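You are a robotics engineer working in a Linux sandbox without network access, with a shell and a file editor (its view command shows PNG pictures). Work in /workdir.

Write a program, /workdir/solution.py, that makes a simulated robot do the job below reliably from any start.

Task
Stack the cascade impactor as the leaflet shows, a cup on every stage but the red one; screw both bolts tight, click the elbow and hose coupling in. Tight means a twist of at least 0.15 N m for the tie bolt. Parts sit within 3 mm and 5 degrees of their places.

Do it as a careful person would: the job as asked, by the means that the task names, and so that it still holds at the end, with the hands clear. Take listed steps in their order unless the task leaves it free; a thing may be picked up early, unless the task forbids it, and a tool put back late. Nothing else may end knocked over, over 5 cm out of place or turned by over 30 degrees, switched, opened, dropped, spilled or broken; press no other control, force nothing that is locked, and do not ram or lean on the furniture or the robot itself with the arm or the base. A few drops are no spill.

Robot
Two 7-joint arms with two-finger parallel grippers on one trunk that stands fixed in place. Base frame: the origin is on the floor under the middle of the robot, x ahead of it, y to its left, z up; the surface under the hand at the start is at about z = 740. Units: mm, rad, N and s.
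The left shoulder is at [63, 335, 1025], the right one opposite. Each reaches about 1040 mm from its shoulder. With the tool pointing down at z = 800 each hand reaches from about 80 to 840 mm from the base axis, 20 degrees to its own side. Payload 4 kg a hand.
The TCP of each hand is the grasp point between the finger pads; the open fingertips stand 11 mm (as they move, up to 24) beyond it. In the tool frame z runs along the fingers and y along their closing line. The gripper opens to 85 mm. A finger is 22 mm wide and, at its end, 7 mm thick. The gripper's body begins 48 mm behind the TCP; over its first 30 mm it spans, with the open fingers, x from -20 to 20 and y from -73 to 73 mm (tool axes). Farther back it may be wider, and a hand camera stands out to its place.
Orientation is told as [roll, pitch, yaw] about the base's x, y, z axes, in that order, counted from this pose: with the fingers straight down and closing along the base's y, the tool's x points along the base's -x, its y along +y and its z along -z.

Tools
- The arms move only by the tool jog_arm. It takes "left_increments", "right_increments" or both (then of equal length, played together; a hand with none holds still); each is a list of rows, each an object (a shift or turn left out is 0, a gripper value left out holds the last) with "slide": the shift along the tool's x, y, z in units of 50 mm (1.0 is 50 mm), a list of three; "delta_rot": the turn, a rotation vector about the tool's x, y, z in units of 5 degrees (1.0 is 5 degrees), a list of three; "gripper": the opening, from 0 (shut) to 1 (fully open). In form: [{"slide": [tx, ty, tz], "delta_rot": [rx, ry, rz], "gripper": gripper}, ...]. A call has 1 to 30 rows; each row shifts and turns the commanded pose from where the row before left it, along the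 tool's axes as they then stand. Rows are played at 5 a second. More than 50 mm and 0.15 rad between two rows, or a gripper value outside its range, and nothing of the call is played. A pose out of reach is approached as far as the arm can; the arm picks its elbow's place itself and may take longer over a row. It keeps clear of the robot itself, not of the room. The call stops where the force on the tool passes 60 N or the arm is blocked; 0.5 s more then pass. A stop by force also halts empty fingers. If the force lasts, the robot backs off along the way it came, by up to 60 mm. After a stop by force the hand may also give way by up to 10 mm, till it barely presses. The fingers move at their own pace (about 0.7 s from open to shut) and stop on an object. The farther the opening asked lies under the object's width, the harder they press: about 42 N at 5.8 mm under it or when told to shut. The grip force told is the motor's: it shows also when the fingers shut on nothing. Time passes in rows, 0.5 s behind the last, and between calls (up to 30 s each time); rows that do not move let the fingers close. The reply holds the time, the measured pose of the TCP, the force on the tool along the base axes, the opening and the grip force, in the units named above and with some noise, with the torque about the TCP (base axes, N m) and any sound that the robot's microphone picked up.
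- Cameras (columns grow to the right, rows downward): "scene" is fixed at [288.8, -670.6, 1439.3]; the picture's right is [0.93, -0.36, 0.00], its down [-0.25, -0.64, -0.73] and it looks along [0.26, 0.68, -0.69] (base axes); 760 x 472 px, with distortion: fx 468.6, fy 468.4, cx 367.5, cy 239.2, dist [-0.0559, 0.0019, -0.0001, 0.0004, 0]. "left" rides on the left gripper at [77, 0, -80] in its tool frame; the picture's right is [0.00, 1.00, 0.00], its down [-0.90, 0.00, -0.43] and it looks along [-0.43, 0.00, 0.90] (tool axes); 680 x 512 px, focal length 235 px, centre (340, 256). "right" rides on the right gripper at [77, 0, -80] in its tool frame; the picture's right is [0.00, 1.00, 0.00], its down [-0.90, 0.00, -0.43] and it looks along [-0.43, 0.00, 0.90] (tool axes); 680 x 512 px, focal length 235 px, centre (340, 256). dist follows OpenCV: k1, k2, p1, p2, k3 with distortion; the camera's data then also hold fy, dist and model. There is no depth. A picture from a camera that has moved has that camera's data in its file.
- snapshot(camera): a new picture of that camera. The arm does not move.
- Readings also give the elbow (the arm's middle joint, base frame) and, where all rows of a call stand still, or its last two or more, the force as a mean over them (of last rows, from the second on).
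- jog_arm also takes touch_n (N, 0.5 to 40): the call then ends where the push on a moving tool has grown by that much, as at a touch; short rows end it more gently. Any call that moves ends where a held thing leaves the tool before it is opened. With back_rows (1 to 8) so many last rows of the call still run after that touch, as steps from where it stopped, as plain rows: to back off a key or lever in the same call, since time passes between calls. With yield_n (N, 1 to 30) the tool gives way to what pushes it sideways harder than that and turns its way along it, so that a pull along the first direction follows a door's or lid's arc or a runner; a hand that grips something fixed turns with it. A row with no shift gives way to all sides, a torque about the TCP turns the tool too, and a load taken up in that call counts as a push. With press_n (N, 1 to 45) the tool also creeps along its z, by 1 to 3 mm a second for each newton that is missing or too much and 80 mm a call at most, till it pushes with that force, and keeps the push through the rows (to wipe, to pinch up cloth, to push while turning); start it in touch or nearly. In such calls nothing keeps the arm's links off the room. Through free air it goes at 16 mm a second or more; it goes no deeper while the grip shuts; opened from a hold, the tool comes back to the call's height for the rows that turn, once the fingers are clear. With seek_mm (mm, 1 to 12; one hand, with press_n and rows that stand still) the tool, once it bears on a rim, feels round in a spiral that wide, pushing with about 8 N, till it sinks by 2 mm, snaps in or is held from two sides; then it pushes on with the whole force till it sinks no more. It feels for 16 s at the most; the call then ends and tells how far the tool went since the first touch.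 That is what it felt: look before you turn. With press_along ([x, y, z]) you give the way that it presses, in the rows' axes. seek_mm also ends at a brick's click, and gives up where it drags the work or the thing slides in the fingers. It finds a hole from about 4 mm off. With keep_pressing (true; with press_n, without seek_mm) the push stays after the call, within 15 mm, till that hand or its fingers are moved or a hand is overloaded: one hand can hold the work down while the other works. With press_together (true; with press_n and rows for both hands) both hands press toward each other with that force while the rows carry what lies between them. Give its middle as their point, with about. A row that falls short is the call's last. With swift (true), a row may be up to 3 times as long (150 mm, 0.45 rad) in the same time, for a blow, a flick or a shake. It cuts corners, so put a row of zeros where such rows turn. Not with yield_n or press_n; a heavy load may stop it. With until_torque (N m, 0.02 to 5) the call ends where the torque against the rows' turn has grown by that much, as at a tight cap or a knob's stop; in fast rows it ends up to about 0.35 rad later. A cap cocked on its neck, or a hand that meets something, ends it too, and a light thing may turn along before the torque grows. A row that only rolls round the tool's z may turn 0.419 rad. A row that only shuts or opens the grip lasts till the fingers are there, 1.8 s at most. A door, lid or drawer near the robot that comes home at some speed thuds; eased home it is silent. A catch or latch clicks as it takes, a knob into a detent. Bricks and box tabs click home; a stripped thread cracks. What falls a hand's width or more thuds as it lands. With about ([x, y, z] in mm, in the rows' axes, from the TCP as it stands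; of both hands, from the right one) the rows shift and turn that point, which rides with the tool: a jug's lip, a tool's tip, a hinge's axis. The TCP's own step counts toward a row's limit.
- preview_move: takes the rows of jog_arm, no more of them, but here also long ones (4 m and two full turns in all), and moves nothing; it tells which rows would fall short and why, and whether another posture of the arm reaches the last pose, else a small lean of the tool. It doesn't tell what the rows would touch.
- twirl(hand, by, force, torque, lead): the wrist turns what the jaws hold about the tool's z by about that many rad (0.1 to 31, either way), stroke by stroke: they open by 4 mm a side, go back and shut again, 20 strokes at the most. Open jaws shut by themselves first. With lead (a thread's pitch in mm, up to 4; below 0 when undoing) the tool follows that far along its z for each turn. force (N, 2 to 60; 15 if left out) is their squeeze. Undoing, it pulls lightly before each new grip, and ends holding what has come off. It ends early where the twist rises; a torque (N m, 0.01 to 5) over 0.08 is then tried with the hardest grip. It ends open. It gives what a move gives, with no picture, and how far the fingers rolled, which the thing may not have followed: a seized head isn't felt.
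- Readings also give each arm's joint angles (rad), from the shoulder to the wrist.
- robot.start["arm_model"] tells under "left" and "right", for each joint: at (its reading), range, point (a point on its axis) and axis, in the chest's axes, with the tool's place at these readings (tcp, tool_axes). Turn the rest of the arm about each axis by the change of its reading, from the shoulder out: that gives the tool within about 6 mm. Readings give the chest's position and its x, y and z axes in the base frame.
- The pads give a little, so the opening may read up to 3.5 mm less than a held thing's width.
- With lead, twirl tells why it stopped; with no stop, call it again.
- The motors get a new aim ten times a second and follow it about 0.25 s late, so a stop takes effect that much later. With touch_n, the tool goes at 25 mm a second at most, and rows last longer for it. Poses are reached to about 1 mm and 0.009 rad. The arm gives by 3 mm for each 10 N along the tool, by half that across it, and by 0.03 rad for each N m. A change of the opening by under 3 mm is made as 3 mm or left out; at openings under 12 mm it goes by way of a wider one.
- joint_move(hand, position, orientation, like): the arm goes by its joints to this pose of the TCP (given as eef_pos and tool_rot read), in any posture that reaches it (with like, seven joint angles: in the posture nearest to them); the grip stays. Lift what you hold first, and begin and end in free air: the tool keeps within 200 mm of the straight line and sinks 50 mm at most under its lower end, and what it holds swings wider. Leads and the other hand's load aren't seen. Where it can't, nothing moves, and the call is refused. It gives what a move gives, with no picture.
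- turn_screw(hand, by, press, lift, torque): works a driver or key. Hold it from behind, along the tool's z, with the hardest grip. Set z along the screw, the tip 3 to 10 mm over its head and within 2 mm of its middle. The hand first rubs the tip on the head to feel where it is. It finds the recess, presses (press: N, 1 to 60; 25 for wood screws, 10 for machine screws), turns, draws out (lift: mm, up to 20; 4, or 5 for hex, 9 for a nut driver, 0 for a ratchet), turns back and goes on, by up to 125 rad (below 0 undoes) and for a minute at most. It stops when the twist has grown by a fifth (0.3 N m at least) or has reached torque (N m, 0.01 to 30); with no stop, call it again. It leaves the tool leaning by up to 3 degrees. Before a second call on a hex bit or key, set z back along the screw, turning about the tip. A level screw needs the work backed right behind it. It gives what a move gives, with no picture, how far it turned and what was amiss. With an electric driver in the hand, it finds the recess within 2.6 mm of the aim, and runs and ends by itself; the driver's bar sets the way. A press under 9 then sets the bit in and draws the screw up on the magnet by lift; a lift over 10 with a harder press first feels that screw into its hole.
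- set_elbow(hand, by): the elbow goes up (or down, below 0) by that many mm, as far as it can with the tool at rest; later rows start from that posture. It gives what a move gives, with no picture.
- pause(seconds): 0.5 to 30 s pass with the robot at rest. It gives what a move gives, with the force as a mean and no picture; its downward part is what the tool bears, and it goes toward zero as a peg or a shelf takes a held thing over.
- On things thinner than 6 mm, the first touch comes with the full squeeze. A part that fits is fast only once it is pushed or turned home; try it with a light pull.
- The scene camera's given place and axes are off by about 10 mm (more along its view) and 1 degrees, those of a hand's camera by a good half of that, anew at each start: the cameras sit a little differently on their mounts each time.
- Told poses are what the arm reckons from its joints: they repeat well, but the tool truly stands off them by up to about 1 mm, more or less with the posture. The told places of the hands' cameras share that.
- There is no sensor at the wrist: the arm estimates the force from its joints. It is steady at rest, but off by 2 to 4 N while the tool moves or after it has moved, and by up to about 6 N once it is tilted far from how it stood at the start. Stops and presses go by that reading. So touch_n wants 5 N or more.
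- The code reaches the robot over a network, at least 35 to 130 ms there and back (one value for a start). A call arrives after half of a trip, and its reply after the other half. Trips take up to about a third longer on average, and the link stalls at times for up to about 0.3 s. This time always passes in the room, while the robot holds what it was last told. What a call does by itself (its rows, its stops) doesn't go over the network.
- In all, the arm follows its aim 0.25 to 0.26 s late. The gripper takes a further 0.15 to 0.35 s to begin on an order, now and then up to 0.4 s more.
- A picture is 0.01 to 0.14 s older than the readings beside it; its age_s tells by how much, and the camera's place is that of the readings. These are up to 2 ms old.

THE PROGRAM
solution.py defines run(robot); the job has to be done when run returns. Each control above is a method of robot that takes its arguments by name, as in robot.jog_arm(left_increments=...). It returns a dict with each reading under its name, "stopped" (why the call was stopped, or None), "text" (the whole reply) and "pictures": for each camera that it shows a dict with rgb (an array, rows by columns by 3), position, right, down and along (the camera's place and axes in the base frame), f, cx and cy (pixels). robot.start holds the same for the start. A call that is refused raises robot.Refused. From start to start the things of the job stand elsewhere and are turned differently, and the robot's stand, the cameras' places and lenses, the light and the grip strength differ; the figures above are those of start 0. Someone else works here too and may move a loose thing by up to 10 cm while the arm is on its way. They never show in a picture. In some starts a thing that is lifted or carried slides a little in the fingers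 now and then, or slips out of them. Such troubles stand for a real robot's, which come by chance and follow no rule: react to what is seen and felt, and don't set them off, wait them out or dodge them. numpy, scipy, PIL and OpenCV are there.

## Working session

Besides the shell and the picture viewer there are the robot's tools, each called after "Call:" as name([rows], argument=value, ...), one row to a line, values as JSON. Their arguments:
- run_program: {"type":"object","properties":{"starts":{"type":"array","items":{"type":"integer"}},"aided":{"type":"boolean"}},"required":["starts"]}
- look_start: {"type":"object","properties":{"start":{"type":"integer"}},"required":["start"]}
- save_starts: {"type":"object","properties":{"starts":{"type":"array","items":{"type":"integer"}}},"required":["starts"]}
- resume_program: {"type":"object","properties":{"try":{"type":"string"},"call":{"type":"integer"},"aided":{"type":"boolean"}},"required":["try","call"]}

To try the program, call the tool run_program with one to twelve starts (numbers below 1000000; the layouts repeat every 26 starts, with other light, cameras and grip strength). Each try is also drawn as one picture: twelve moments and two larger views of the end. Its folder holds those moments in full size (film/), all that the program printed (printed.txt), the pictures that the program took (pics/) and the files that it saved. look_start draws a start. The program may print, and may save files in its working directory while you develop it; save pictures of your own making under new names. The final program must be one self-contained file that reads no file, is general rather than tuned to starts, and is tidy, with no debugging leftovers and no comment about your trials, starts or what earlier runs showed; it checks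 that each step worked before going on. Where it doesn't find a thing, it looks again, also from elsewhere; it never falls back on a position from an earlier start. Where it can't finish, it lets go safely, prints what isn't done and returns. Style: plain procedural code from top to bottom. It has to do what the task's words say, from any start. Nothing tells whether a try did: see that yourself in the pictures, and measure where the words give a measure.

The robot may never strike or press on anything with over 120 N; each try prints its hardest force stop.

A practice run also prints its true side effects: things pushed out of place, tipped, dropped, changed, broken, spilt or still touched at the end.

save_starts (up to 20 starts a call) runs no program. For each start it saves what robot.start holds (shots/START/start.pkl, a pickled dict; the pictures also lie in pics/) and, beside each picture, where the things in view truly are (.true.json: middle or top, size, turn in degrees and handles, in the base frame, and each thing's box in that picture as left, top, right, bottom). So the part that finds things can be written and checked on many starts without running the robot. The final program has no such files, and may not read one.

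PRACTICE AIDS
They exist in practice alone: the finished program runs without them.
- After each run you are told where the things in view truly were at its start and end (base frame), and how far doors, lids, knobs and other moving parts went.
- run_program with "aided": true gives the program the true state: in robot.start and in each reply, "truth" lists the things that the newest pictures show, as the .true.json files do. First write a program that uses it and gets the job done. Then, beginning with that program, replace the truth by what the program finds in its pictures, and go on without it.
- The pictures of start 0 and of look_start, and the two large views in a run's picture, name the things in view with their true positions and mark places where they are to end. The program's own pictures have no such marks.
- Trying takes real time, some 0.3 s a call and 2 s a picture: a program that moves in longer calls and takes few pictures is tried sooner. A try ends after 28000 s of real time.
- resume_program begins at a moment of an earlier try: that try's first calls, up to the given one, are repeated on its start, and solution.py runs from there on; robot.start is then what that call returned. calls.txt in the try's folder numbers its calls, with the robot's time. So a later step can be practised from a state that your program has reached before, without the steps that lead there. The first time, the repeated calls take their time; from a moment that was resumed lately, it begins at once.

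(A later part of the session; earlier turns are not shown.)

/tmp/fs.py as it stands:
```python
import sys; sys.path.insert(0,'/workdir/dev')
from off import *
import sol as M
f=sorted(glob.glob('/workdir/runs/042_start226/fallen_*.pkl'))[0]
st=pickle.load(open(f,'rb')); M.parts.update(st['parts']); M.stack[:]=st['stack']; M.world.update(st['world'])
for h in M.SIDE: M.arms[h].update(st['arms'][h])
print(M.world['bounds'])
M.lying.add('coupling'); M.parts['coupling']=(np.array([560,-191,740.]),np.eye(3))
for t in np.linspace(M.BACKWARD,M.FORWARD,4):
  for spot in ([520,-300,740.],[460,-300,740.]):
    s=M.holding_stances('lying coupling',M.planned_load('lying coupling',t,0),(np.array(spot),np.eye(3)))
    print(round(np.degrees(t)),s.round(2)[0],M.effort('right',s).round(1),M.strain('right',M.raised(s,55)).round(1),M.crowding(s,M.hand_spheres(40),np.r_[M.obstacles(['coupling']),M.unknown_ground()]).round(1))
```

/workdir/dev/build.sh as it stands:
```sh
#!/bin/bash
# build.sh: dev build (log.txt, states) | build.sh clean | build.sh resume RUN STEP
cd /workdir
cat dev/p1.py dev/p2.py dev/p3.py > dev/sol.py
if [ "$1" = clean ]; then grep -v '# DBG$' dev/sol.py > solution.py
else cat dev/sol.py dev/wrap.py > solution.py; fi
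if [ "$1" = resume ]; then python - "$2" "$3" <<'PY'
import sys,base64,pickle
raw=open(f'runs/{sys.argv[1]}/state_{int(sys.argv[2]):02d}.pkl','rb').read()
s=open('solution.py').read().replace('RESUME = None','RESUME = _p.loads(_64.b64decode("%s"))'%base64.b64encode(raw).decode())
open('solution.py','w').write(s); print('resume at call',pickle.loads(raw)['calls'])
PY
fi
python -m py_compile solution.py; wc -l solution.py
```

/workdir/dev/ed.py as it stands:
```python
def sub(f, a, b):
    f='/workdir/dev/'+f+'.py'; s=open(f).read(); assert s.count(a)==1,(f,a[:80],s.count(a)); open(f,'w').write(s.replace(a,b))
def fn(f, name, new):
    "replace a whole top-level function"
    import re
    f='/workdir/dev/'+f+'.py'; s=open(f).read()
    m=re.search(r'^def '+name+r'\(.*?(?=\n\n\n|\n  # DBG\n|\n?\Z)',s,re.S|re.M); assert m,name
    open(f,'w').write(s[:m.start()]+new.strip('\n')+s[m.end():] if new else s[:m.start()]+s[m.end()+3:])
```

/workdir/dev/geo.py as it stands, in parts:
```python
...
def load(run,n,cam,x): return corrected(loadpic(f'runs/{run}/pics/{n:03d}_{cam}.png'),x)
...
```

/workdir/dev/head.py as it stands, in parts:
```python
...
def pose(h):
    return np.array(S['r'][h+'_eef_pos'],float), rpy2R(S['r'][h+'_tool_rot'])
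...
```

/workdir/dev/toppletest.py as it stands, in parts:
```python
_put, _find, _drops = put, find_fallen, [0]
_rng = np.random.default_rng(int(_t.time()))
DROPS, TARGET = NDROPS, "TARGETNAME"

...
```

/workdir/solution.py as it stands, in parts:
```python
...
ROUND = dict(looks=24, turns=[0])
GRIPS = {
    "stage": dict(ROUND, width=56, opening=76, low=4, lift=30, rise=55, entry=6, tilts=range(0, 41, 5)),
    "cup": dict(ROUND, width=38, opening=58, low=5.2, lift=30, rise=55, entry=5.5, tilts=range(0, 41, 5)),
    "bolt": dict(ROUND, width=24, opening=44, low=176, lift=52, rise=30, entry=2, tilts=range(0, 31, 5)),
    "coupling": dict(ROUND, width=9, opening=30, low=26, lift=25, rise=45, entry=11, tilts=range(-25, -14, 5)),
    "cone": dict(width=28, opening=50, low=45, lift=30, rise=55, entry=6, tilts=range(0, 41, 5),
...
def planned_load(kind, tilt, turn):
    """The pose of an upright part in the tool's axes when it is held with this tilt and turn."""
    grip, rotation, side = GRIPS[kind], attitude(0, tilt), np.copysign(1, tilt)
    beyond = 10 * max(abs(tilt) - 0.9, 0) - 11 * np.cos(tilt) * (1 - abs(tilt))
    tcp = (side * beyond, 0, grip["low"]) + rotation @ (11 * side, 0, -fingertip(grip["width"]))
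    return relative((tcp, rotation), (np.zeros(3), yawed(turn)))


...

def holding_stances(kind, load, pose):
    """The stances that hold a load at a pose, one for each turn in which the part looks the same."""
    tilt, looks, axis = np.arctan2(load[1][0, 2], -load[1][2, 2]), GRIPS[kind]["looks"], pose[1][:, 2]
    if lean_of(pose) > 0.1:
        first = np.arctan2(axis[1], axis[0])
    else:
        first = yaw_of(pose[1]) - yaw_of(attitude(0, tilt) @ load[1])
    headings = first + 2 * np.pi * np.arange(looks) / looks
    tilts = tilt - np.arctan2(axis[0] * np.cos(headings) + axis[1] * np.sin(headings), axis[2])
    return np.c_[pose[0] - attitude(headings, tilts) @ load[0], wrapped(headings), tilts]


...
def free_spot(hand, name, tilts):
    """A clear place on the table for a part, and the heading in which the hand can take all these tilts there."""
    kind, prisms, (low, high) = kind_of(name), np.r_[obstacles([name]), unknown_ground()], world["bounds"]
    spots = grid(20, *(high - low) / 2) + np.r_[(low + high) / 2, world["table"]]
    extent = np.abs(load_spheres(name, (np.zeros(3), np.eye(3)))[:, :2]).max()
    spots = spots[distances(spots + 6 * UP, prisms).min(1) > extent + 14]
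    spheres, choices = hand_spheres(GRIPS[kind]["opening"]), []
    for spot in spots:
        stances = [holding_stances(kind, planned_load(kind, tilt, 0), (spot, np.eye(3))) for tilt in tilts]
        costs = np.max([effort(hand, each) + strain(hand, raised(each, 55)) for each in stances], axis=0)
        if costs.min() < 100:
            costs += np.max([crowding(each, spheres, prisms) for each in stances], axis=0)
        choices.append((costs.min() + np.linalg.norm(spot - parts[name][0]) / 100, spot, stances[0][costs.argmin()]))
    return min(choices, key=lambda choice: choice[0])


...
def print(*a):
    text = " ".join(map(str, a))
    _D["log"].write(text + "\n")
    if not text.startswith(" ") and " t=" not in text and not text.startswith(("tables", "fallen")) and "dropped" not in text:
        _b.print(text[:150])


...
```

```bash
cd /workdir/dev; python - <<'EOF'
from ed import *
sub('p2','''def holding_stances(kind, load, pose):
    """The stances that hold a load at a pose, one for each turn in which the part looks the same."""
    tilt, looks, axis = np.arctan2(load[1][0, 2], -load[1][2, 2]), GRIPS[kind]["looks"], pose[1][:, 2]
''','''def holding_stances(kind, load, pose, any_turn=False):
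    """The stances that hold a load at a pose, one for each turn in which the part looks the same, or for any turn."""
    tilt, axis = np.arctan2(load[1][0, 2], -load[1][2, 2]), pose[1][:, 2]
    looks = (ROUND if any_turn else GRIPS[kind])["looks"]
''')
sub('p2','planned_load(kind, tilt, 0), (spot, np.eye(3))) for tilt in tilts]','planned_load(kind, tilt, 0), (spot, np.eye(3)), True) for tilt in tilts]')
EOF
cd ..; dev/build.sh resume 041_start226 20; sed 's/NDROPS/3/; s/TARGETNAME/coupling/' dev/toppletest.py >> solution.py; cat >> /tmp/fs.py <<'EOF'
for h in M.SIDE: print(M.free_spot(h,'coupling',np.linspace(M.BACKWARD,M.FORWARD,4)))
EOF
python /tmp/fs.py | tail -2
```

```text
resume at call 323
1756 solution.py
(6.743027987952988, array([581.47181571,  47.48001336, 740.23203522]), array([578.93326235,  38.00600325, 768.50252363,  -1.83259571,  -0.6981317 ]))
(4.290889685207475, array([ 561.47181571, -192.51998664,  740.23203522]), array([ 561.47181571, -182.71176965,  768.50252363,    1.57079633,   -0.6981317 ]))
```

Call:
resume_program(try="041_start226", call=323, aided=true)

```text
start 226: the program ran to its end; ended at 1430 s after 206 calls; force stops 0; side effects: none; picture: runs/043_start226/film.png
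truly, at the start (base frame, mm): black filter stage middle [542.0, 166.0, 753.0], turned 66.0 degrees; collection cup middle [595.0, -37.0, 746.0], turned -127.0 degrees; purple jet stage middle [575.0, -125.0, 753.0], turned -171.0 degrees; collection cup middle [572.0, 53.0, 746.0], turned 78.0 degrees; blue jet stage middle [543.0, 317.0, 753.0], turned 144.0 degrees; collection cup middle [843.0, -250.0, 746.0], turned -134.0 degrees; green jet stage middle [558.0, -253.0, 753.0], turned 85.0 degrees; collection cup middle [551.0, -321.0, 746.0], turned 168.0 degrees; yellow jet stage middle [830.0, -141.0, 753.0], turned -18.0 degrees; collection cup middle [663.0, -227.0, 746.0], turned 76.0 degrees; orange jet stage middle [656.0, 221.0, 753.0], turned 13.0 degrees; collection cup middle [519.0, -462.0, 746.0], turned 154.0 degrees; red jet stage middle [734.0, 104.0, 753.0], turned 9.0 degrees; inlet cone middle [769.0, 235.0, 769.0], turned -115.0 degrees; tie bolt middle [740.0, -230.0, 838.0], turned -85.0 degrees; tie bolt middle [745.0, -290.0, 838.0], turned -85.0 degrees
truly, at the end (base frame, mm): black filter stage middle [700.0, -70.0, 782.0], turned -39.0 degrees; purple jet stage middle [700.0, -69.0, 802.0], turned -156.0 degrees; blue jet stage middle [700.0, -70.0, 821.0], turned 39.0 degrees; green jet stage middle [700.0, -70.0, 840.0], turned 44.0 degrees; yellow jet stage middle [701.0, -70.0, 859.0], turned -3.0 degrees; orange jet stage middle [700.0, -69.0, 878.0], turned 43.0 degrees; red jet stage middle [700.0, -70.0, 897.0], turned -22.0 degrees; inlet cone middle [700.0, -70.0, 932.0], turned -90.0 degrees; tie bolt middle [700.0, -24.0, 855.0], turned -105.0 degrees; tie bolt middle [700.0, -116.0, 855.0], turned -58.0 degrees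; throat elbow middle [688.0, -69.0, 984.0], turned -90.0 degrees; hose coupling middle [663.0, -134.0, 777.0], turned -66.0 degrees
The impactor is assembled.
clock 1430.3 real 719 cpu 48
```

```bash
cd /workdir; grep -v "err \[\|pic " runs/043_start226/log.txt | head -90 | cut -c1-200
```

```text
 == step 20 coupling call 323 real 0 cpu 0
coupling t=1029.9 right cost 10.3 at [ 748. -338.  828.] [110. -25.]
    end [-1.3  0.2 -0.5] [ 2.4 -1.4  2.3]
    gap 7.9 q [ 0.14  1.06 -0.09  0.93  0.56  1.15  1.51]
 DROP coupling at [ 619. -239.  778.]
coupling dropped; trying again
 truth [([605.0, -209.0, 748.0], 90, -7.0)]
stand up coupling True t=1064.0 right cost 1.1 at [ 605. -211.  766.] [83.  0.] tilt 0 room 4.4 [ 601. -213.  740.] -60
    end [-0.2  0.4  0.8] [ 0.9 -1.5  1.6]
    gap 16.3 q [ 0.08  0.91 -0.23  1.42  0.25  0.84  1.04]
    end [ 0.   0.5 -0.9] [-1.6 -1.8  6.1]
    end [ 0.2 -0.   0.5] [-1.4 -2.6  0.8]
    gap 16.3 q [-0.12  1.19 -0.05  0.98 -0.51  1.44 -0.76]
    [374] jog_arm stopped in row 9 (right hand): the force on the tool changed by as much as was asked; the commanded pose now lies on the row's line, as far along as the tool go 
    end [-0.2 -0.  -0.7] [ 2.8 -0.8  2.6]
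 truth [([601.0, -212.0, 759.0], 0, -74.0)]
coupling t=1142.2 right cost 7.5 at [ 607. -215.  793.] [-15. -25.]
    end [ 0.2 -0.2  0.4] [ 0.4 -1.2  0.4]
    gap 7.9 q [-0.07  1.24 -0.64  0.77  0.38  1.62 -0.61]
 DROP coupling at [ 626. -281.  789.]
coupling dropped; trying again
 truth [([624.0, -246.0, 748.0], 90, 163.0)]
stand up coupling True t=1177.2 right cost 0.9 at [ 624. -250.  766.] [73.  0.] tilt 0 room 4.4 [ 601. -253.  740.] -60
    end [ 0.4 -0.4  0.4] [ 2.1 -1.3  0.6]
    gap 16.3 q [-0.28  1.12 -0.89  1.35  0.9   1.1   0.53]
    end [-0.  -0.1 -1.4] [-0.6 -0.8  6.6]
    end [ 0.3 -0.4  0.1] [-0.6 -1.1  1.3]
    gap 16.3 q [-0.24  1.21 -0.22  0.94 -0.34  1.45 -0.8 ]
    [435] jog_arm stopped in row 9 (right hand): the force on the tool changed by as much as was asked; the commanded pose now lies on the row's line, as far along as the tool go 
    end [ 0.1 -0.5 -1.6] [ 2.1 -0.5  1.4]
 truth [([601.0, -253.0, 759.0], 0, 46.0)]
coupling t=1257.8 right cost 7.5 at [ 608. -255.  793.] [-15. -25.]
    end [ 0.3  0.2 -0.1] [ 0.4 -1.1  0.5]
    gap 7.9 q [-0.14  1.25 -0.69  0.79  0.44  1.64 -0.58]
 DROP coupling at [ 622. -198.  785.]
coupling dropped; trying again
 truth [([655.0, -204.0, 748.0], 90, 73.0)]
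stand up coupling True t=1293.1 right cost 1.0 at [ 654. -204.  767.] [-17.  -5.] tilt -5 room 4.8 [ 601. -233.  740.] -60
    end [-0.2 -0.3  0.8] [ 0.7 -1.6  0.3]
    gap 16.8 q [-0.07  1.13 -0.64  1.07  0.57  1.18 -0.82]
    [471] jog_arm stopped in row 9 (right hand): the force on the tool changed by as much as was asked; the commanded pose now lies on the row's line, as far along as the tool go 
    end [-0.4 -0.1 -1.6] [ 1.2 -1.6  2. ]
    end [-0.3 -0.4 -0.3] [ 0.1 -0.7  0.6]
    gap 16.3 q [-0.21  1.2  -0.2   0.97 -0.37  1.43 -0.81]
    [495] jog_arm stopped in row 7 (right hand): the force on the tool changed by as much as was asked; the commanded pose now lies on the row's line, as far along as the tool go 
    end [ 0.5 -0.5  1.7] [ 1.4 -1.3  2.1]
 truth [([601.0, -233.0, 759.0], 0, 16.0)]
coupling t=1370.8 right cost 7.5 at [ 607. -235.  793.] [-15. -25.]
    end [ 0.1 -0.7  0.7] [ 1.  -2.1  0.2]
    gap 7.9 q [-0.1   1.24 -0.64  0.79  0.38  1.62 -0.58]
  put cost 6.3 at [ 663. -140.  810.] [-90. -25.]
    sight socket r=0.59 moved [-0.4 -1.   0. ] yaw -0.0 
    [516] jog_arm stopped in row 7 (right hand): the force on the tool changed by as much as was asked; the commanded pose now lies on the row's line, as far along as the tool go 
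    end [ 0.5 -0.3  9.5] [-0.3 -1.2  1.7]
    [518] jog_arm stopped in row 7 (right hand): the force on the tool changed by as much as was asked; the commanded pose now lies on the row's line, as far along as the tool go 
    end [1.1 0.2 7.6] [ 0.2 -1.3  3.1]
    [520] jog_arm  ['heard: snap']
    press [ 664.7 -139.5  807.8] [-8.9 -4.2 31.3]
    pull 1.5 [-1.4 -0.8 -6.9]
    rest [ 664.6 -139.6  808. ] [0.5 0.4 1. ]
    parked right [-0.03  0.06 -0.16  1.82  0.01  1.27 -0.14] [-0.3  0.1 -0.1]
The impactor is assembled.
```

```bash
cd /workdir; for d in runs/041_start2{22,23,26,27,30,33}; do echo $d $(grep "== step" $d/log.txt | tail -1) $(stat -c %y $d/state_01.pkl | cut -c12-19) $(stat -c %y $d/log.txt | cut -c12-19); done; grep "fallen" runs/043_start226/log.txt; grep "== step" runs/041_start226/log.txt | cut -c1-60; nproc
dev/build.sh; sed 's/NDROPS/2/; s/TARGETNAME/cone/' dev/toppletest.py >> solution.py; cat >> solution.py <<'EOF'


ONLY = ["cone"]
_put2 = put


def put(robot, hand, name):
    if _drops[0] >= DROPS:
        raise KeyError("test over")
    _put2(robot, hand, name)
EOF
python -m py_compile solution.py
```

```text
runs/041_start222 == step 20 coupling call 323 real 2120 cpu 48 09:06:03 09:42:14
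runs/041_start223 == step 20 coupling call 362 real 2215 cpu 72 09:07:30 09:44:44
runs/041_start226 == step 20 coupling call 323 real 1981 cpu 50 09:08:15 09:55:40
runs/041_start227 == step 20 coupling call 321 real 2112 cpu 49 09:08:21 09:44:02
runs/041_start230 == step 20 coupling call 329 real 2163 cpu 48 09:06:16 09:42:51
runs/041_start233 == step 20 coupling call 360 real 2149 cpu 66 09:08:24 09:44:59
fallen coupling r=0.62 over True ('lean 90 at [ 608. -189.  748.]', '| true err [0.8 0.4 0.1] at [605.0, -209.0, 748.0] tilt 90 yaw -7.0')
fallen coupling r=0.68 over False ('lean 0 at [ 601. -213.  739.]', '| true err [ 0.4 -1.2  0.2] at [601.0, -212.0, 759.0] tilt 0 yaw -74.0')
fallen coupling r=0.58 over True ('lean 88 at [ 630. -228.  747.]', '| true err [ 0.4 -1.4 -0.4] at [624.0, -246.0, 748.0] tilt 90 yaw 163.0')
fallen coupling r=0.68 over False ('lean 0 at [ 602. -254.  739.]', '| true err [ 0.9 -0.9  0.2] at [601.0, -253.0, 759.0] tilt 0 yaw 46.0')
fallen coupling r=0.66 over True ('lean 90 at [ 674. -210.  748.]', '| true err [ 0.3 -0.6  0.1] at [655.0, -204.0, 748.0] tilt 90 yaw 73.0')
fallen coupling r=0.69 over False ('lean 0 at [ 601. -234.  739.]', '| true err [ 0.1 -0.4  0.2] at [601.0, -233.0, 759.0] tilt 0 yaw 16.0')
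 == step 1 black call 26 real 112 cpu 21
 == step 2 cup 2 call 42 real 170 cpu 23
 == step 3 purple call 58 real 219 cpu 25
 == step 4 cup 1 call 72 real 250 cpu 26
 == step 5 blue call 86 real 279 cpu 27
 == step 6 cup 4 call 102 real 317 cpu 29
 == step 7 green call 118 real 353 cpu 30
 == step 8 cup 5 call 133 real 390 cpu 32
 == step 9 yellow call 147 real 424 cpu 33
 == step 10 cup 6 call 161 real 457 cpu 34
 == step 11 orange call 175 real 493 cpu 35
 == step 12 cup 3 call 192 real 541 cpu 37
 == step 13 red call 208 real 587 cpu 38
 == step 14 cone call 224 real 637 cpu 39
 == step 15 bolt 1 call 240 real 697 cpu 43
 == step 16 bolt 2 call 257 real 759 cpu 45
 == step 17 bolt 1 call 280 real 841 cpu 47
 == step 18 bolt 2 call 292 real 1382 cpu 48
 == step 19 elbow call 304 real 1862 cpu 48
 == step 20 coupling call 323 real 1981 cpu 50
2
1756 solution.py
```

Call:
run_program(starts=[216,220,222,223,225,227,229,231], aided=true)

```text
start 216: the program ran to its end; ended at 812 s after 418 calls; force stops 0; side effects: ci cone on the floor; picture: runs/044_start216/film.png
truly, at the start (base frame, mm): black filter stage middle [741.0, 194.0, 753.0], turned 116.0 degrees; collection cup middle [475.0, 1.0, 746.0], turned -33.0 degrees; purple jet stage middle [472.0, 420.0, 753.0], turned 47.0 degrees; collection cup middle [765.0, -78.0, 746.0], turned -44.0 degrees; blue jet stage middle [598.0, 269.0, 753.0], turned -95.0 degrees; collection cup middle [624.0, -111.0, 746.0], turned -150.0 degrees; green jet stage middle [585.0, 189.0, 753.0], turned -101.0 degrees; collection cup middle [503.0, -405.0, 746.0], turned -136.0 degrees; yellow jet stage middle [532.0, 100.0, 753.0], turned 162.0 degrees; collection cup middle [792.0, -206.0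, 746.0], turned -21.0 degrees; orange jet stage middle [711.0, 452.0, 753.0], turned -177.0 degrees; collection cup middle [594.0, -324.0, 746.0], turned 71.0 degrees; red jet stage middle [608.0, 363.0, 753.0], turned -96.0 degrees; inlet cone middle [783.0, 21.0, 769.0], turned -22.0 degrees; tie bolt middle [685.0, -183.0, 838.0], turned -90.0 degrees; tie bolt middle [685.0, -243.0, 838.0], turned -90.0 degrees
truly, at the end (base frame, mm): black filter stage middle [741.0, 194.0, 753.0], turned 116.0 degrees; collection cup middle [475.0, 1.0, 746.0], turned -33.0 degrees; purple jet stage middle [472.0, 420.0, 753.0], turned 47.0 degrees; collection cup middle [765.0, -78.0, 746.0], turned -44.0 degrees; blue jet stage middle [598.0, 269.0, 753.0], turned -95.0 degrees; collection cup middle [624.0, -111.0, 746.0], turned -150.0 degrees; green jet stage middle [585.0, 189.0, 753.0], turned -101.0 degrees; collection cup middle [503.0, -405.0, 746.0], turned -136.0 degrees; yellow jet stage middle [532.0, 100.0, 753.0], turned 162.0 degrees; collection cup middle [792.0, -206.0, 746.0], turned -21.0 degrees; orange jet stage middle [711.0, 452.0, 753.0], turned -177.0 degrees; collection cup middle [594.0, -324.0, 746.0], turned 71.0 degrees; red jet stage middle [608.0, 363.0, 753.0], turned -96.0 degrees; inlet cone middle [187.0, -46.0, 70.0], turned 90.0 degrees; tie bolt middle [685.0, -183.0, 838.0], turned -90.0 degrees; tie bolt middle [685.0, -243.0, 838.0], turned -90.0 degrees
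cannot find: cone; trying again
the fingers did not close on cone; trying again
cannot find: cone; trying again
cannot find: cone; trying again
cannot find: cone; trying again
cannot find: cone; trying again
cannot find: cone; trying again
cannot find: cone; trying again
Stopped: cone could not be put in its place. Not done: cone, bolt 1, bolt 2, tighten bolt 1, tighten bolt 2, elbow, coupling.
clock 812.1 real 1666 cpu 213

start 220: the program ran to its end; ended at 851 s after 448 calls; force stops 0; side effects: none; picture: runs/044_start220/film.png
truly, at the start (base frame, mm): black filter stage middle [493.0, 217.0, 753.0], turned -136.0 degrees; collection cup middle [769.0, -62.0, 746.0], turned -109.0 degrees; purple jet stage middle [664.0, 106.0, 753.0], turned -91.0 degrees; collection cup middle [483.0, -196.0, 746.0], turned 86.0 degrees; blue jet stage middle [616.0, 188.0, 753.0], turned 28.0 degrees; collection cup middle [577.0, -238.0, 746.0], turned -62.0 degrees; green jet stage middle [576.0, 79.0, 753.0], turned 43.0 degrees; collection cup middle [490.0, -309.0, 746.0], turned 171.0 degrees; yellow jet stage middle [645.0, 312.0, 753.0], turned 15.0 degrees; collection cup middle [581.0, -314.0, 746.0], turned 129.0 degrees; orange jet stage middle [522.0, -57.0, 753.0], turned -6.0 degrees; collection cup middle [561.0, -445.0, 746.0], turned -62.0 degrees; red jet stage middle [800.0, 213.0, 753.0], turned -89.0 degrees; inlet cone middle [791.0, 66.0, 769.0], turned 82.0 degrees; tie bolt middle [700.0, -227.0, 838.0], turned -80.0 degrees; tie bolt middle [710.0, -286.0, 838.0], turned -80.0 degrees
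truly, at the end (base frame, mm): black filter stage middle [493.0, 220.0, 753.0], turned -136.0 degrees; collection cup middle [769.0, -62.0, 746.0], turned -109.0 degrees; purple jet stage middle [664.0, 106.0, 753.0], turned -91.0 degrees; collection cup middle [483.0, -196.0, 746.0], turned 86.0 degrees; blue jet stage middle [616.0, 188.0, 753.0], turned 28.0 degrees; collection cup middle [577.0, -238.0, 746.0], turned -62.0 degrees; green jet stage middle [576.0, 79.0, 753.0], turned 43.0 degrees; collection cup middle [490.0, -309.0, 746.0], turned 171.0 degrees; yellow jet stage middle [645.0, 312.0, 753.0], turned 15.0 degrees; collection cup middle [581.0, -314.0, 746.0], turned 129.0 degrees; orange jet stage middle [522.0, -57.0, 753.0], turned -6.0 degrees; collection cup middle [561.0, -445.0, 746.0], turned -62.0 degrees; red jet stage middle [800.0, 213.0, 753.0], turned -89.0 degrees; inlet cone middle [430.0, 184.0, 764.0], turned 42.0 degrees; tie bolt middle [700.0, -227.0, 838.0], turned -80.0 degrees; tie bolt middle [710.0, -286.0, 838.0], turned -80.0 degrees
there is no room to stand cone up; trying again
cannot find: cone; trying again
cannot find: cone; trying again
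cannot find: cone; trying again
cannot find: cone; trying again
cannot find: cone; trying again
cannot find: cone; trying again
cannot find: cone; trying again
cannot find: cone; trying again
Stopped: cone could not be put in its place. Not done: cone, bolt 1, bolt 2, tighten bolt 1, tighten bolt 2, elbow, coupling.
clock 851.2 real 1515 cpu 231

start 222: the program ran to its end; ended at 879 s after 458 calls; force stops 0; side effects: none; picture: runs/044_start222/film.png
truly, at the start (base frame, mm): black filter stage middle [547.0, 235.0, 753.0], turned -22.0 degrees; collection cup middle [545.0, -156.0, 746.0], turned 109.0 degrees; purple jet stage middle [802.0, 262.0, 753.0], turned -61.0 degrees; collection cup middle [822.0, -203.0, 746.0], turned 113.0 degrees; blue jet stage middle [638.0, 380.0, 753.0], turned -159.0 degrees; collection cup middle [473.0, -87.0, 746.0], turned 46.0 degrees; green jet stage middle [772.0, -49.0, 753.0], turned 94.0 degrees; collection cup middle [650.0, -320.0, 746.0], turned -110.0 degrees; yellow jet stage middle [523.0, -6.0, 753.0], turned -109.0 degrees; collection cup middle [617.0, -191.0, 746.0], turned -56.0 degrees; orange jet stage middle [532.0, 361.0, 753.0], turned 117.0 degrees; collection cup middle [553.0, -319.0, 746.0], turned 108.0 degrees; red jet stage middle [511.0, 101.0, 753.0], turned -158.0 degrees; inlet cone middle [669.0, 138.0, 769.0], turned 158.0 degrees; tie bolt middle [726.0, -145.0, 838.0], turned -89.0 degrees; tie bolt middle [727.0, -205.0, 838.0], turned -89.0 degrees
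truly, at the end (base frame, mm): black filter stage middle [547.0, 235.0, 753.0], turned -22.0 degrees; collection cup middle [545.0, -156.0, 746.0], turned 109.0 degrees; purple jet stage middle [802.0, 262.0, 753.0], turned -61.0 degrees; collection cup middle [822.0, -203.0, 746.0], turned 113.0 degrees; blue jet stage middle [638.0, 380.0, 753.0], turned -159.0 degrees; collection cup middle [473.0, -87.0, 746.0], turned 46.0 degrees; green jet stage middle [772.0, -49.0, 753.0], turned 94.0 degrees; collection cup middle [650.0, -320.0, 746.0], turned -110.0 degrees; yellow jet stage middle [523.0, -6.0, 753.0], turned -109.0 degrees; collection cup middle [617.0, -191.0, 746.0], turned -56.0 degrees; orange jet stage middle [532.0, 361.0, 753.0], turned 117.0 degrees; collection cup middle [553.0, -319.0, 746.0], turned 108.0 degrees; red jet stage middle [511.0, 101.0, 753.0], turned -158.0 degrees; inlet cone middle [727.0, 191.0, 764.0], turned -66.0 degrees; tie bolt middle [726.0, -145.0, 838.0], turned -89.0 degrees; tie bolt middle [727.0, -205.0, 838.0], turned -89.0 degrees
there is no room to stand cone up; trying again
cannot find: cone; trying again
cannot find: cone; trying again
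cannot find: cone; trying again
cannot find: cone; trying again
cannot find: cone; trying again
cannot find: cone; trying again
cannot find: cone; trying again
cannot find: cone; trying again
Stopped: cone could not be put in its place. Not done: cone, bolt 1, bolt 2, tighten bolt 1, tighten bolt 2, elbow, coupling.
clock 878.9 real 1534 cpu 227

start 223: the program ran to its end; ended at 246 s after 109 calls; force stops 0; side effects: none; picture: runs/044_start223/film.png
truly, at the start (base frame, mm): black filter stage middle [521.0, -36.0, 753.0], turned -31.0 degrees; collection cup middle [507.0, -124.0, 746.0], turned -148.0 degrees; purple jet stage middle [552.0, 146.0, 753.0], turned 86.0 degrees; collection cup middle [543.0, -420.0, 746.0], turned -80.0 degrees; blue jet stage middle [578.0, 326.0, 753.0], turned -32.0 degrees; collection cup middle [471.0, -225.0, 746.0], turned 75.0 degrees; green jet stage middle [660.0, 211.0, 753.0], turned 5.0 degrees; collection cup middle [795.0, -58.0, 746.0], turned -155.0 degrees; yellow jet stage middle [522.0, 55.0, 753.0], turned 173.0 degrees; collection cup middle [569.0, -237.0, 746.0], turned 156.0 degrees; orange jet stage middle [466.0, 184.0, 753.0], turned 85.0 degrees; collection cup middle [559.0, -329.0, 746.0], turned 166.0 degrees; red jet stage middle [610.0, 479.0, 753.0], turned 58.0 degrees; inlet cone middle [679.0, 335.0, 769.0], turned -90.0 degrees; tie bolt middle [683.0, -158.0, 838.0], turned -73.0 degrees; tie bolt middle [701.0, -216.0, 838.0], turned -73.0 degrees
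truly, at the end (base frame, mm): black filter stage middle [521.0, -36.0, 753.0], turned -31.0 degrees; collection cup middle [507.0, -124.0, 746.0], turned -148.0 degrees; purple jet stage middle [552.0, 146.0, 753.0], turned 86.0 degrees; collection cup middle [543.0, -420.0, 746.0], turned -80.0 degrees; blue jet stage middle [578.0, 326.0, 753.0], turned -32.0 degrees; collection cup middle [471.0, -225.0, 746.0], turned 75.0 degrees; green jet stage middle [649.0, 195.0, 753.0], turned -4.0 degrees; collection cup middle [795.0, -58.0, 746.0], turned -155.0 degrees; yellow jet stage middle [522.0, 55.0, 753.0], turned 173.0 degrees; collection cup middle [569.0, -237.0, 746.0], turned 156.0 degrees; orange jet stage middle [466.0, 184.0, 753.0], turned 85.0 degrees; collection cup middle [559.0, -329.0, 746.0], turned 166.0 degrees; red jet stage middle [610.0, 479.0, 753.0], turned 58.0 degrees; inlet cone middle [722.0, 318.0, 769.0], turned 7.0 degrees; tie bolt middle [683.0, -158.0, 838.0], turned -73.0 degrees; tie bolt middle [701.0, -216.0, 838.0], turned -73.0 degrees
Stopped: 'test over'. Not done: cone, bolt 1, bolt 2, tighten bolt 1, tighten bolt 2, elbow, coupling.
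clock 246.1 real 450 cpu 71

start 225: the program ran to its end; ended at 805 s after 422 calls; force stops 0; side effects: ci cone on the floor; picture: runs/044_start225/film.png
truly, at the start (base frame, mm): black filter stage middle [539.0, 232.0, 753.0], turned -20.0 degrees; collection cup middle [604.0, -270.0, 746.0], turned -70.0 degrees; purple jet stage middle [505.0, -133.0, 753.0], turned -67.0 degrees; collection cup middle [590.0, -133.0, 746.0], turned -163.0 degrees; blue jet stage middle [789.0, 291.0, 753.0], turned 97.0 degrees; collection cup middle [613.0, -369.0, 746.0], turned 19.0 degrees; green jet stage middle [665.0, 252.0, 753.0], turned 39.0 degrees; collection cup middle [642.0, -496.0, 746.0], turned 32.0 degrees; yellow jet stage middle [558.0, -16.0, 753.0], turned -25.0 degrees; collection cup middle [776.0, -477.0, 746.0], turned -61.0 degrees; orange jet stage middle [560.0, 341.0, 753.0], turned -123.0 degrees; collection cup middle [538.0, -367.0, 746.0], turned -33.0 degrees; red jet stage middle [606.0, 117.0, 753.0], turned 168.0 degrees; inlet cone middle [708.0, 112.0, 769.0], turned 92.0 degrees; tie bolt middle [746.0, -209.0, 838.0], turned -105.0 degrees; tie bolt middle [730.0, -267.0, 838.0], turned -105.0 degrees
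truly, at the end (base frame, mm): black filter stage middle [539.0, 232.0, 753.0], turned -20.0 degrees; collection cup middle [604.0, -270.0, 746.0], turned -70.0 degrees; purple jet stage middle [505.0, -133.0, 753.0], turned -67.0 degrees; collection cup middle [590.0, -133.0, 746.0], turned -163.0 degrees; blue jet stage middle [789.0, 291.0, 753.0], turned 97.0 degrees; collection cup middle [613.0, -369.0, 746.0], turned 19.0 degrees; green jet stage middle [665.0, 252.0, 753.0], turned 39.0 degrees; collection cup middle [642.0, -496.0, 746.0], turned 32.0 degrees; yellow jet stage middle [558.0, -16.0, 753.0], turned -25.0 degrees; collection cup middle [776.0, -477.0, 746.0], turned -61.0 degrees; orange jet stage middle [560.0, 341.0, 753.0], turned -123.0 degrees; collection cup middle [538.0, -367.0, 746.0], turned -33.0 degrees; red jet stage middle [606.0, 117.0, 753.0], turned 168.0 degrees; inlet cone middle [2.0, -202.0, 70.0], turned 118.0 degrees; tie bolt middle [746.0, -209.0, 838.0], turned -105.0 degrees; tie bolt middle [730.0, -267.0, 838.0], turned -105.0 degrees
cannot find: cone; trying again
cannot find: cone; trying again
cannot find: cone; trying again
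cannot find: cone; trying again
the fingers did not close on cone; trying again
the fingers did not close on cone; trying again
cannot find: cone; trying again
cannot find: cone; trying again
cannot find: cone; trying again
Stopped: cone could not be put in its place. Not done: cone, bolt 1, bolt 2, tighten bolt 1, tighten bolt 2, elbow, coupling.
clock 804.5 real 1503 cpu 208

start 227: the program ran to its end; ended at 906 s after 458 calls; force stops 0; side effects: ci cone on the floor; picture: runs/044_start227/film.png
truly, at the start (base frame, mm): black filter stage middle [537.0, 238.0, 753.0], turned 3.0 degrees; collection cup middle [564.0, -527.0, 746.0], turned -162.0 degrees; purple jet stage middle [779.0, -72.0, 753.0], turned 145.0 degrees; collection cup middle [789.0, -212.0, 746.0], turned -25.0 degrees; blue jet stage middle [519.0, 350.0, 753.0], turned -139.0 degrees; collection cup middle [536.0, -306.0, 746.0], turned -137.0 degrees; green jet stage middle [582.0, 114.0, 753.0], turned -110.0 degrees; collection cup middle [515.0, -201.0, 746.0], turned -165.0 degrees; yellow jet stage middle [481.0, -106.0, 753.0], turned 129.0 degrees; collection cup middle [504.0, 84.0, 746.0], turned -96.0 degrees; orange jet stage middle [760.0, 287.0, 753.0], turned -58.0 degrees; collection cup middle [874.0, -374.0, 746.0], turned 69.0 degrees; red jet stage middle [650.0, 276.0, 753.0], turned 141.0 degrees; inlet cone middle [718.0, 132.0, 769.0], turned -26.0 degrees; tie bolt middle [687.0, -207.0, 838.0], turned -104.0 degrees; tie bolt middle [672.0, -265.0, 838.0], turned -104.0 degrees
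truly, at the end (base frame, mm): black filter stage middle [537.0, 238.0, 753.0], turned 3.0 degrees; collection cup middle [564.0, -527.0, 746.0], turned -162.0 degrees; purple jet stage middle [779.0, -72.0, 753.0], turned 145.0 degrees; collection cup middle [789.0, -212.0, 746.0], turned -25.0 degrees; blue jet stage middle [519.0, 350.0, 753.0], turned -139.0 degrees; collection cup middle [536.0, -306.0, 746.0], turned -137.0 degrees; green jet stage middle [582.0, 114.0, 753.0], turned -110.0 degrees; collection cup middle [513.0, -199.0, 746.0], turned -163.0 degrees; yellow jet stage middle [483.0, -113.0, 753.0], turned 132.0 degrees; collection cup middle [504.0, 84.0, 746.0], turned -96.0 degrees; orange jet stage middle [760.0, 287.0, 753.0], turned -58.0 degrees; collection cup middle [874.0, -374.0, 746.0], turned 69.0 degrees; red jet stage middle [650.0, 276.0, 753.0], turned 141.0 degrees; inlet cone middle [1.0, -280.0, 29.0], turned 8.0 degrees; tie bolt middle [692.0, -219.0, 838.0], turned -103.0 degrees; tie bolt middle [678.0, -279.0, 838.0], turned -124.0 degrees
cannot find: cone; trying again
cannot find: cone; trying again
cannot find: cone; trying again
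cannot find: cone; trying again
cannot find: cone; trying again
cannot find: cone; trying again
cannot find: cone; trying again
cannot find: cone; trying again
Stopped: cone could not be put in its place. Not done: cone, bolt 1, bolt 2, tighten bolt 1, tighten bolt 2, elbow, coupling.
clock 905.9 real 1468 cpu 225

start 229: the program ran to its end; ended at 324 s after 140 calls; force stops 0; side effects: none; picture: runs/044_start229/film.png
truly, at the start (base frame, mm): black filter stage middle [608.0, 313.0, 753.0], turned -177.0 degrees; collection cup middle [823.0, -211.0, 746.0], turned -1.0 degrees; purple jet stage middle [515.0, 200.0, 753.0], turned 146.0 degrees; collection cup middle [773.0, -459.0, 746.0], turned 37.0 degrees; blue jet stage middle [768.0, 339.0, 753.0], turned 47.0 degrees; collection cup middle [476.0, -264.0, 746.0], turned 19.0 degrees; green jet stage middle [552.0, -140.0, 753.0], turned 21.0 degrees; collection cup middle [585.0, -407.0, 746.0], turned 96.0 degrees; yellow jet stage middle [505.0, 307.0, 753.0], turned -90.0 degrees; collection cup middle [595.0, -316.0, 746.0], turned -125.0 degrees; orange jet stage middle [538.0, 66.0, 753.0], turned -120.0 degrees; collection cup middle [833.0, -1.0, 746.0], turned 30.0 degrees; red jet stage middle [589.0, 439.0, 753.0], turned 127.0 degrees; inlet cone middle [740.0, 173.0, 769.0], turned 93.0 degrees; tie bolt middle [687.0, -197.0, 838.0], turned -90.0 degrees; tie bolt middle [687.0, -257.0, 838.0], turned -90.0 degrees
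truly, at the end (base frame, mm): black filter stage middle [608.0, 313.0, 753.0], turned -177.0 degrees; collection cup middle [823.0, -211.0, 746.0], turned -1.0 degrees; purple jet stage middle [515.0, 200.0, 753.0], turned 146.0 degrees; collection cup middle [773.0, -459.0, 746.0], turned 37.0 degrees; blue jet stage middle [768.0, 339.0, 753.0], turned 47.0 degrees; collection cup middle [476.0, -264.0, 746.0], turned 19.0 degrees; green jet stage middle [552.0, -140.0, 753.0], turned 21.0 degrees; collection cup middle [585.0, -407.0, 746.0], turned 96.0 degrees; yellow jet stage middle [505.0, 307.0, 753.0], turned -90.0 degrees; collection cup middle [595.0, -316.0, 746.0], turned -125.0 degrees; orange jet stage middle [538.0, 66.0, 753.0], turned -120.0 degrees; collection cup middle [833.0, -1.0, 746.0], turned 30.0 degrees; red jet stage middle [589.0, 439.0, 753.0], turned 127.0 degrees; inlet cone middle [758.0, 62.0, 777.0], turned -141.0 degrees; tie bolt middle [687.0, -197.0, 838.0], turned -90.0 degrees; tie bolt middle [687.0, -257.0, 838.0], turned -90.0 degrees
there is no room to stand cone up; trying again
there is no room to stand cone up; trying again
there is no room to stand cone up; trying again
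there is no room to stand cone up; trying again
there is no room to stand cone up; trying again
there is no room to stand cone up; trying again
there is no room to stand cone up; trying again
there is no room to stand cone up; trying again
there is no room to stand cone up; trying again
Stopped: cone could not be put in its place. Not done: cone, bolt 1, bolt 2, tighten bolt 1, tighten bolt 2, elbow, coupling.
clock 324.0 real 598 cpu 108

start 231: the program ran to its end; ended at 195 s after 77 calls; force stops 0; side effects: none; picture: runs/044_start231/film.png
truly, at the start (base frame, mm): black filter stage middle [763.0, 396.0, 753.0], turned 128.0 degrees; collection cup middle [590.0, -101.0, 746.0], turned 106.0 degrees; purple jet stage middle [761.0, 89.0, 753.0], turned -92.0 degrees; collection cup middle [476.0, 142.0, 746.0], turned -114.0 degrees; blue jet stage middle [624.0, 480.0, 753.0], turned 66.0 degrees; collection cup middle [816.0, -256.0, 746.0], turned 145.0 degrees; green jet stage middle [525.0, 62.0, 753.0], turned 143.0 degrees; collection cup middle [449.0, -105.0, 746.0], turned 91.0 degrees; yellow jet stage middle [654.0, 248.0, 753.0], turned 124.0 degrees; collection cup middle [476.0, -356.0, 746.0], turned -65.0 degrees; orange jet stage middle [489.0, 456.0, 753.0], turned -175.0 degrees; collection cup middle [556.0, -24.0, 746.0], turned -6.0 degrees; red jet stage middle [542.0, 352.0, 753.0], turned -73.0 degrees; inlet cone middle [760.0, 242.0, 769.0], turned 114.0 degrees; tie bolt middle [691.0, -62.0, 838.0], turned -82.0 degrees; tie bolt middle [700.0, -121.0, 838.0], turned -82.0 degrees
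truly, at the end (base frame, mm): black filter stage middle [763.0, 396.0, 753.0], turned 128.0 degrees; collection cup middle [590.0, -101.0, 746.0], turned 106.0 degrees; purple jet stage middle [761.0, 89.0, 753.0], turned -92.0 degrees; collection cup middle [476.0, 142.0, 746.0], turned -114.0 degrees; blue jet stage middle [624.0, 480.0, 753.0], turned 66.0 degrees; collection cup middle [816.0, -256.0, 746.0], turned 145.0 degrees; green jet stage middle [525.0, 62.0, 753.0], turned 143.0 degrees; collection cup middle [449.0, -105.0, 746.0], turned 91.0 degrees; yellow jet stage middle [665.0, 250.0, 753.0], turned 130.0 degrees; collection cup middle [476.0, -356.0, 746.0], turned -65.0 degrees; orange jet stage middle [489.0, 456.0, 753.0], turned -175.0 degrees; collection cup middle [556.0, -24.0, 746.0], turned -6.0 degrees; red jet stage middle [542.0, 352.0, 753.0], turned -73.0 degrees; inlet cone middle [614.0, 207.0, 769.0], turned 78.0 degrees; tie bolt middle [691.0, -62.0, 838.0], turned -82.0 degrees; tie bolt middle [700.0, -121.0, 838.0], turned -82.0 degrees
Stopped: 'test over'. Not done: cone, bolt 1, bolt 2, tighten bolt 1, tighten bolt 2, elbow, coupling.
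clock 194.5 real 357 cpu 54
```

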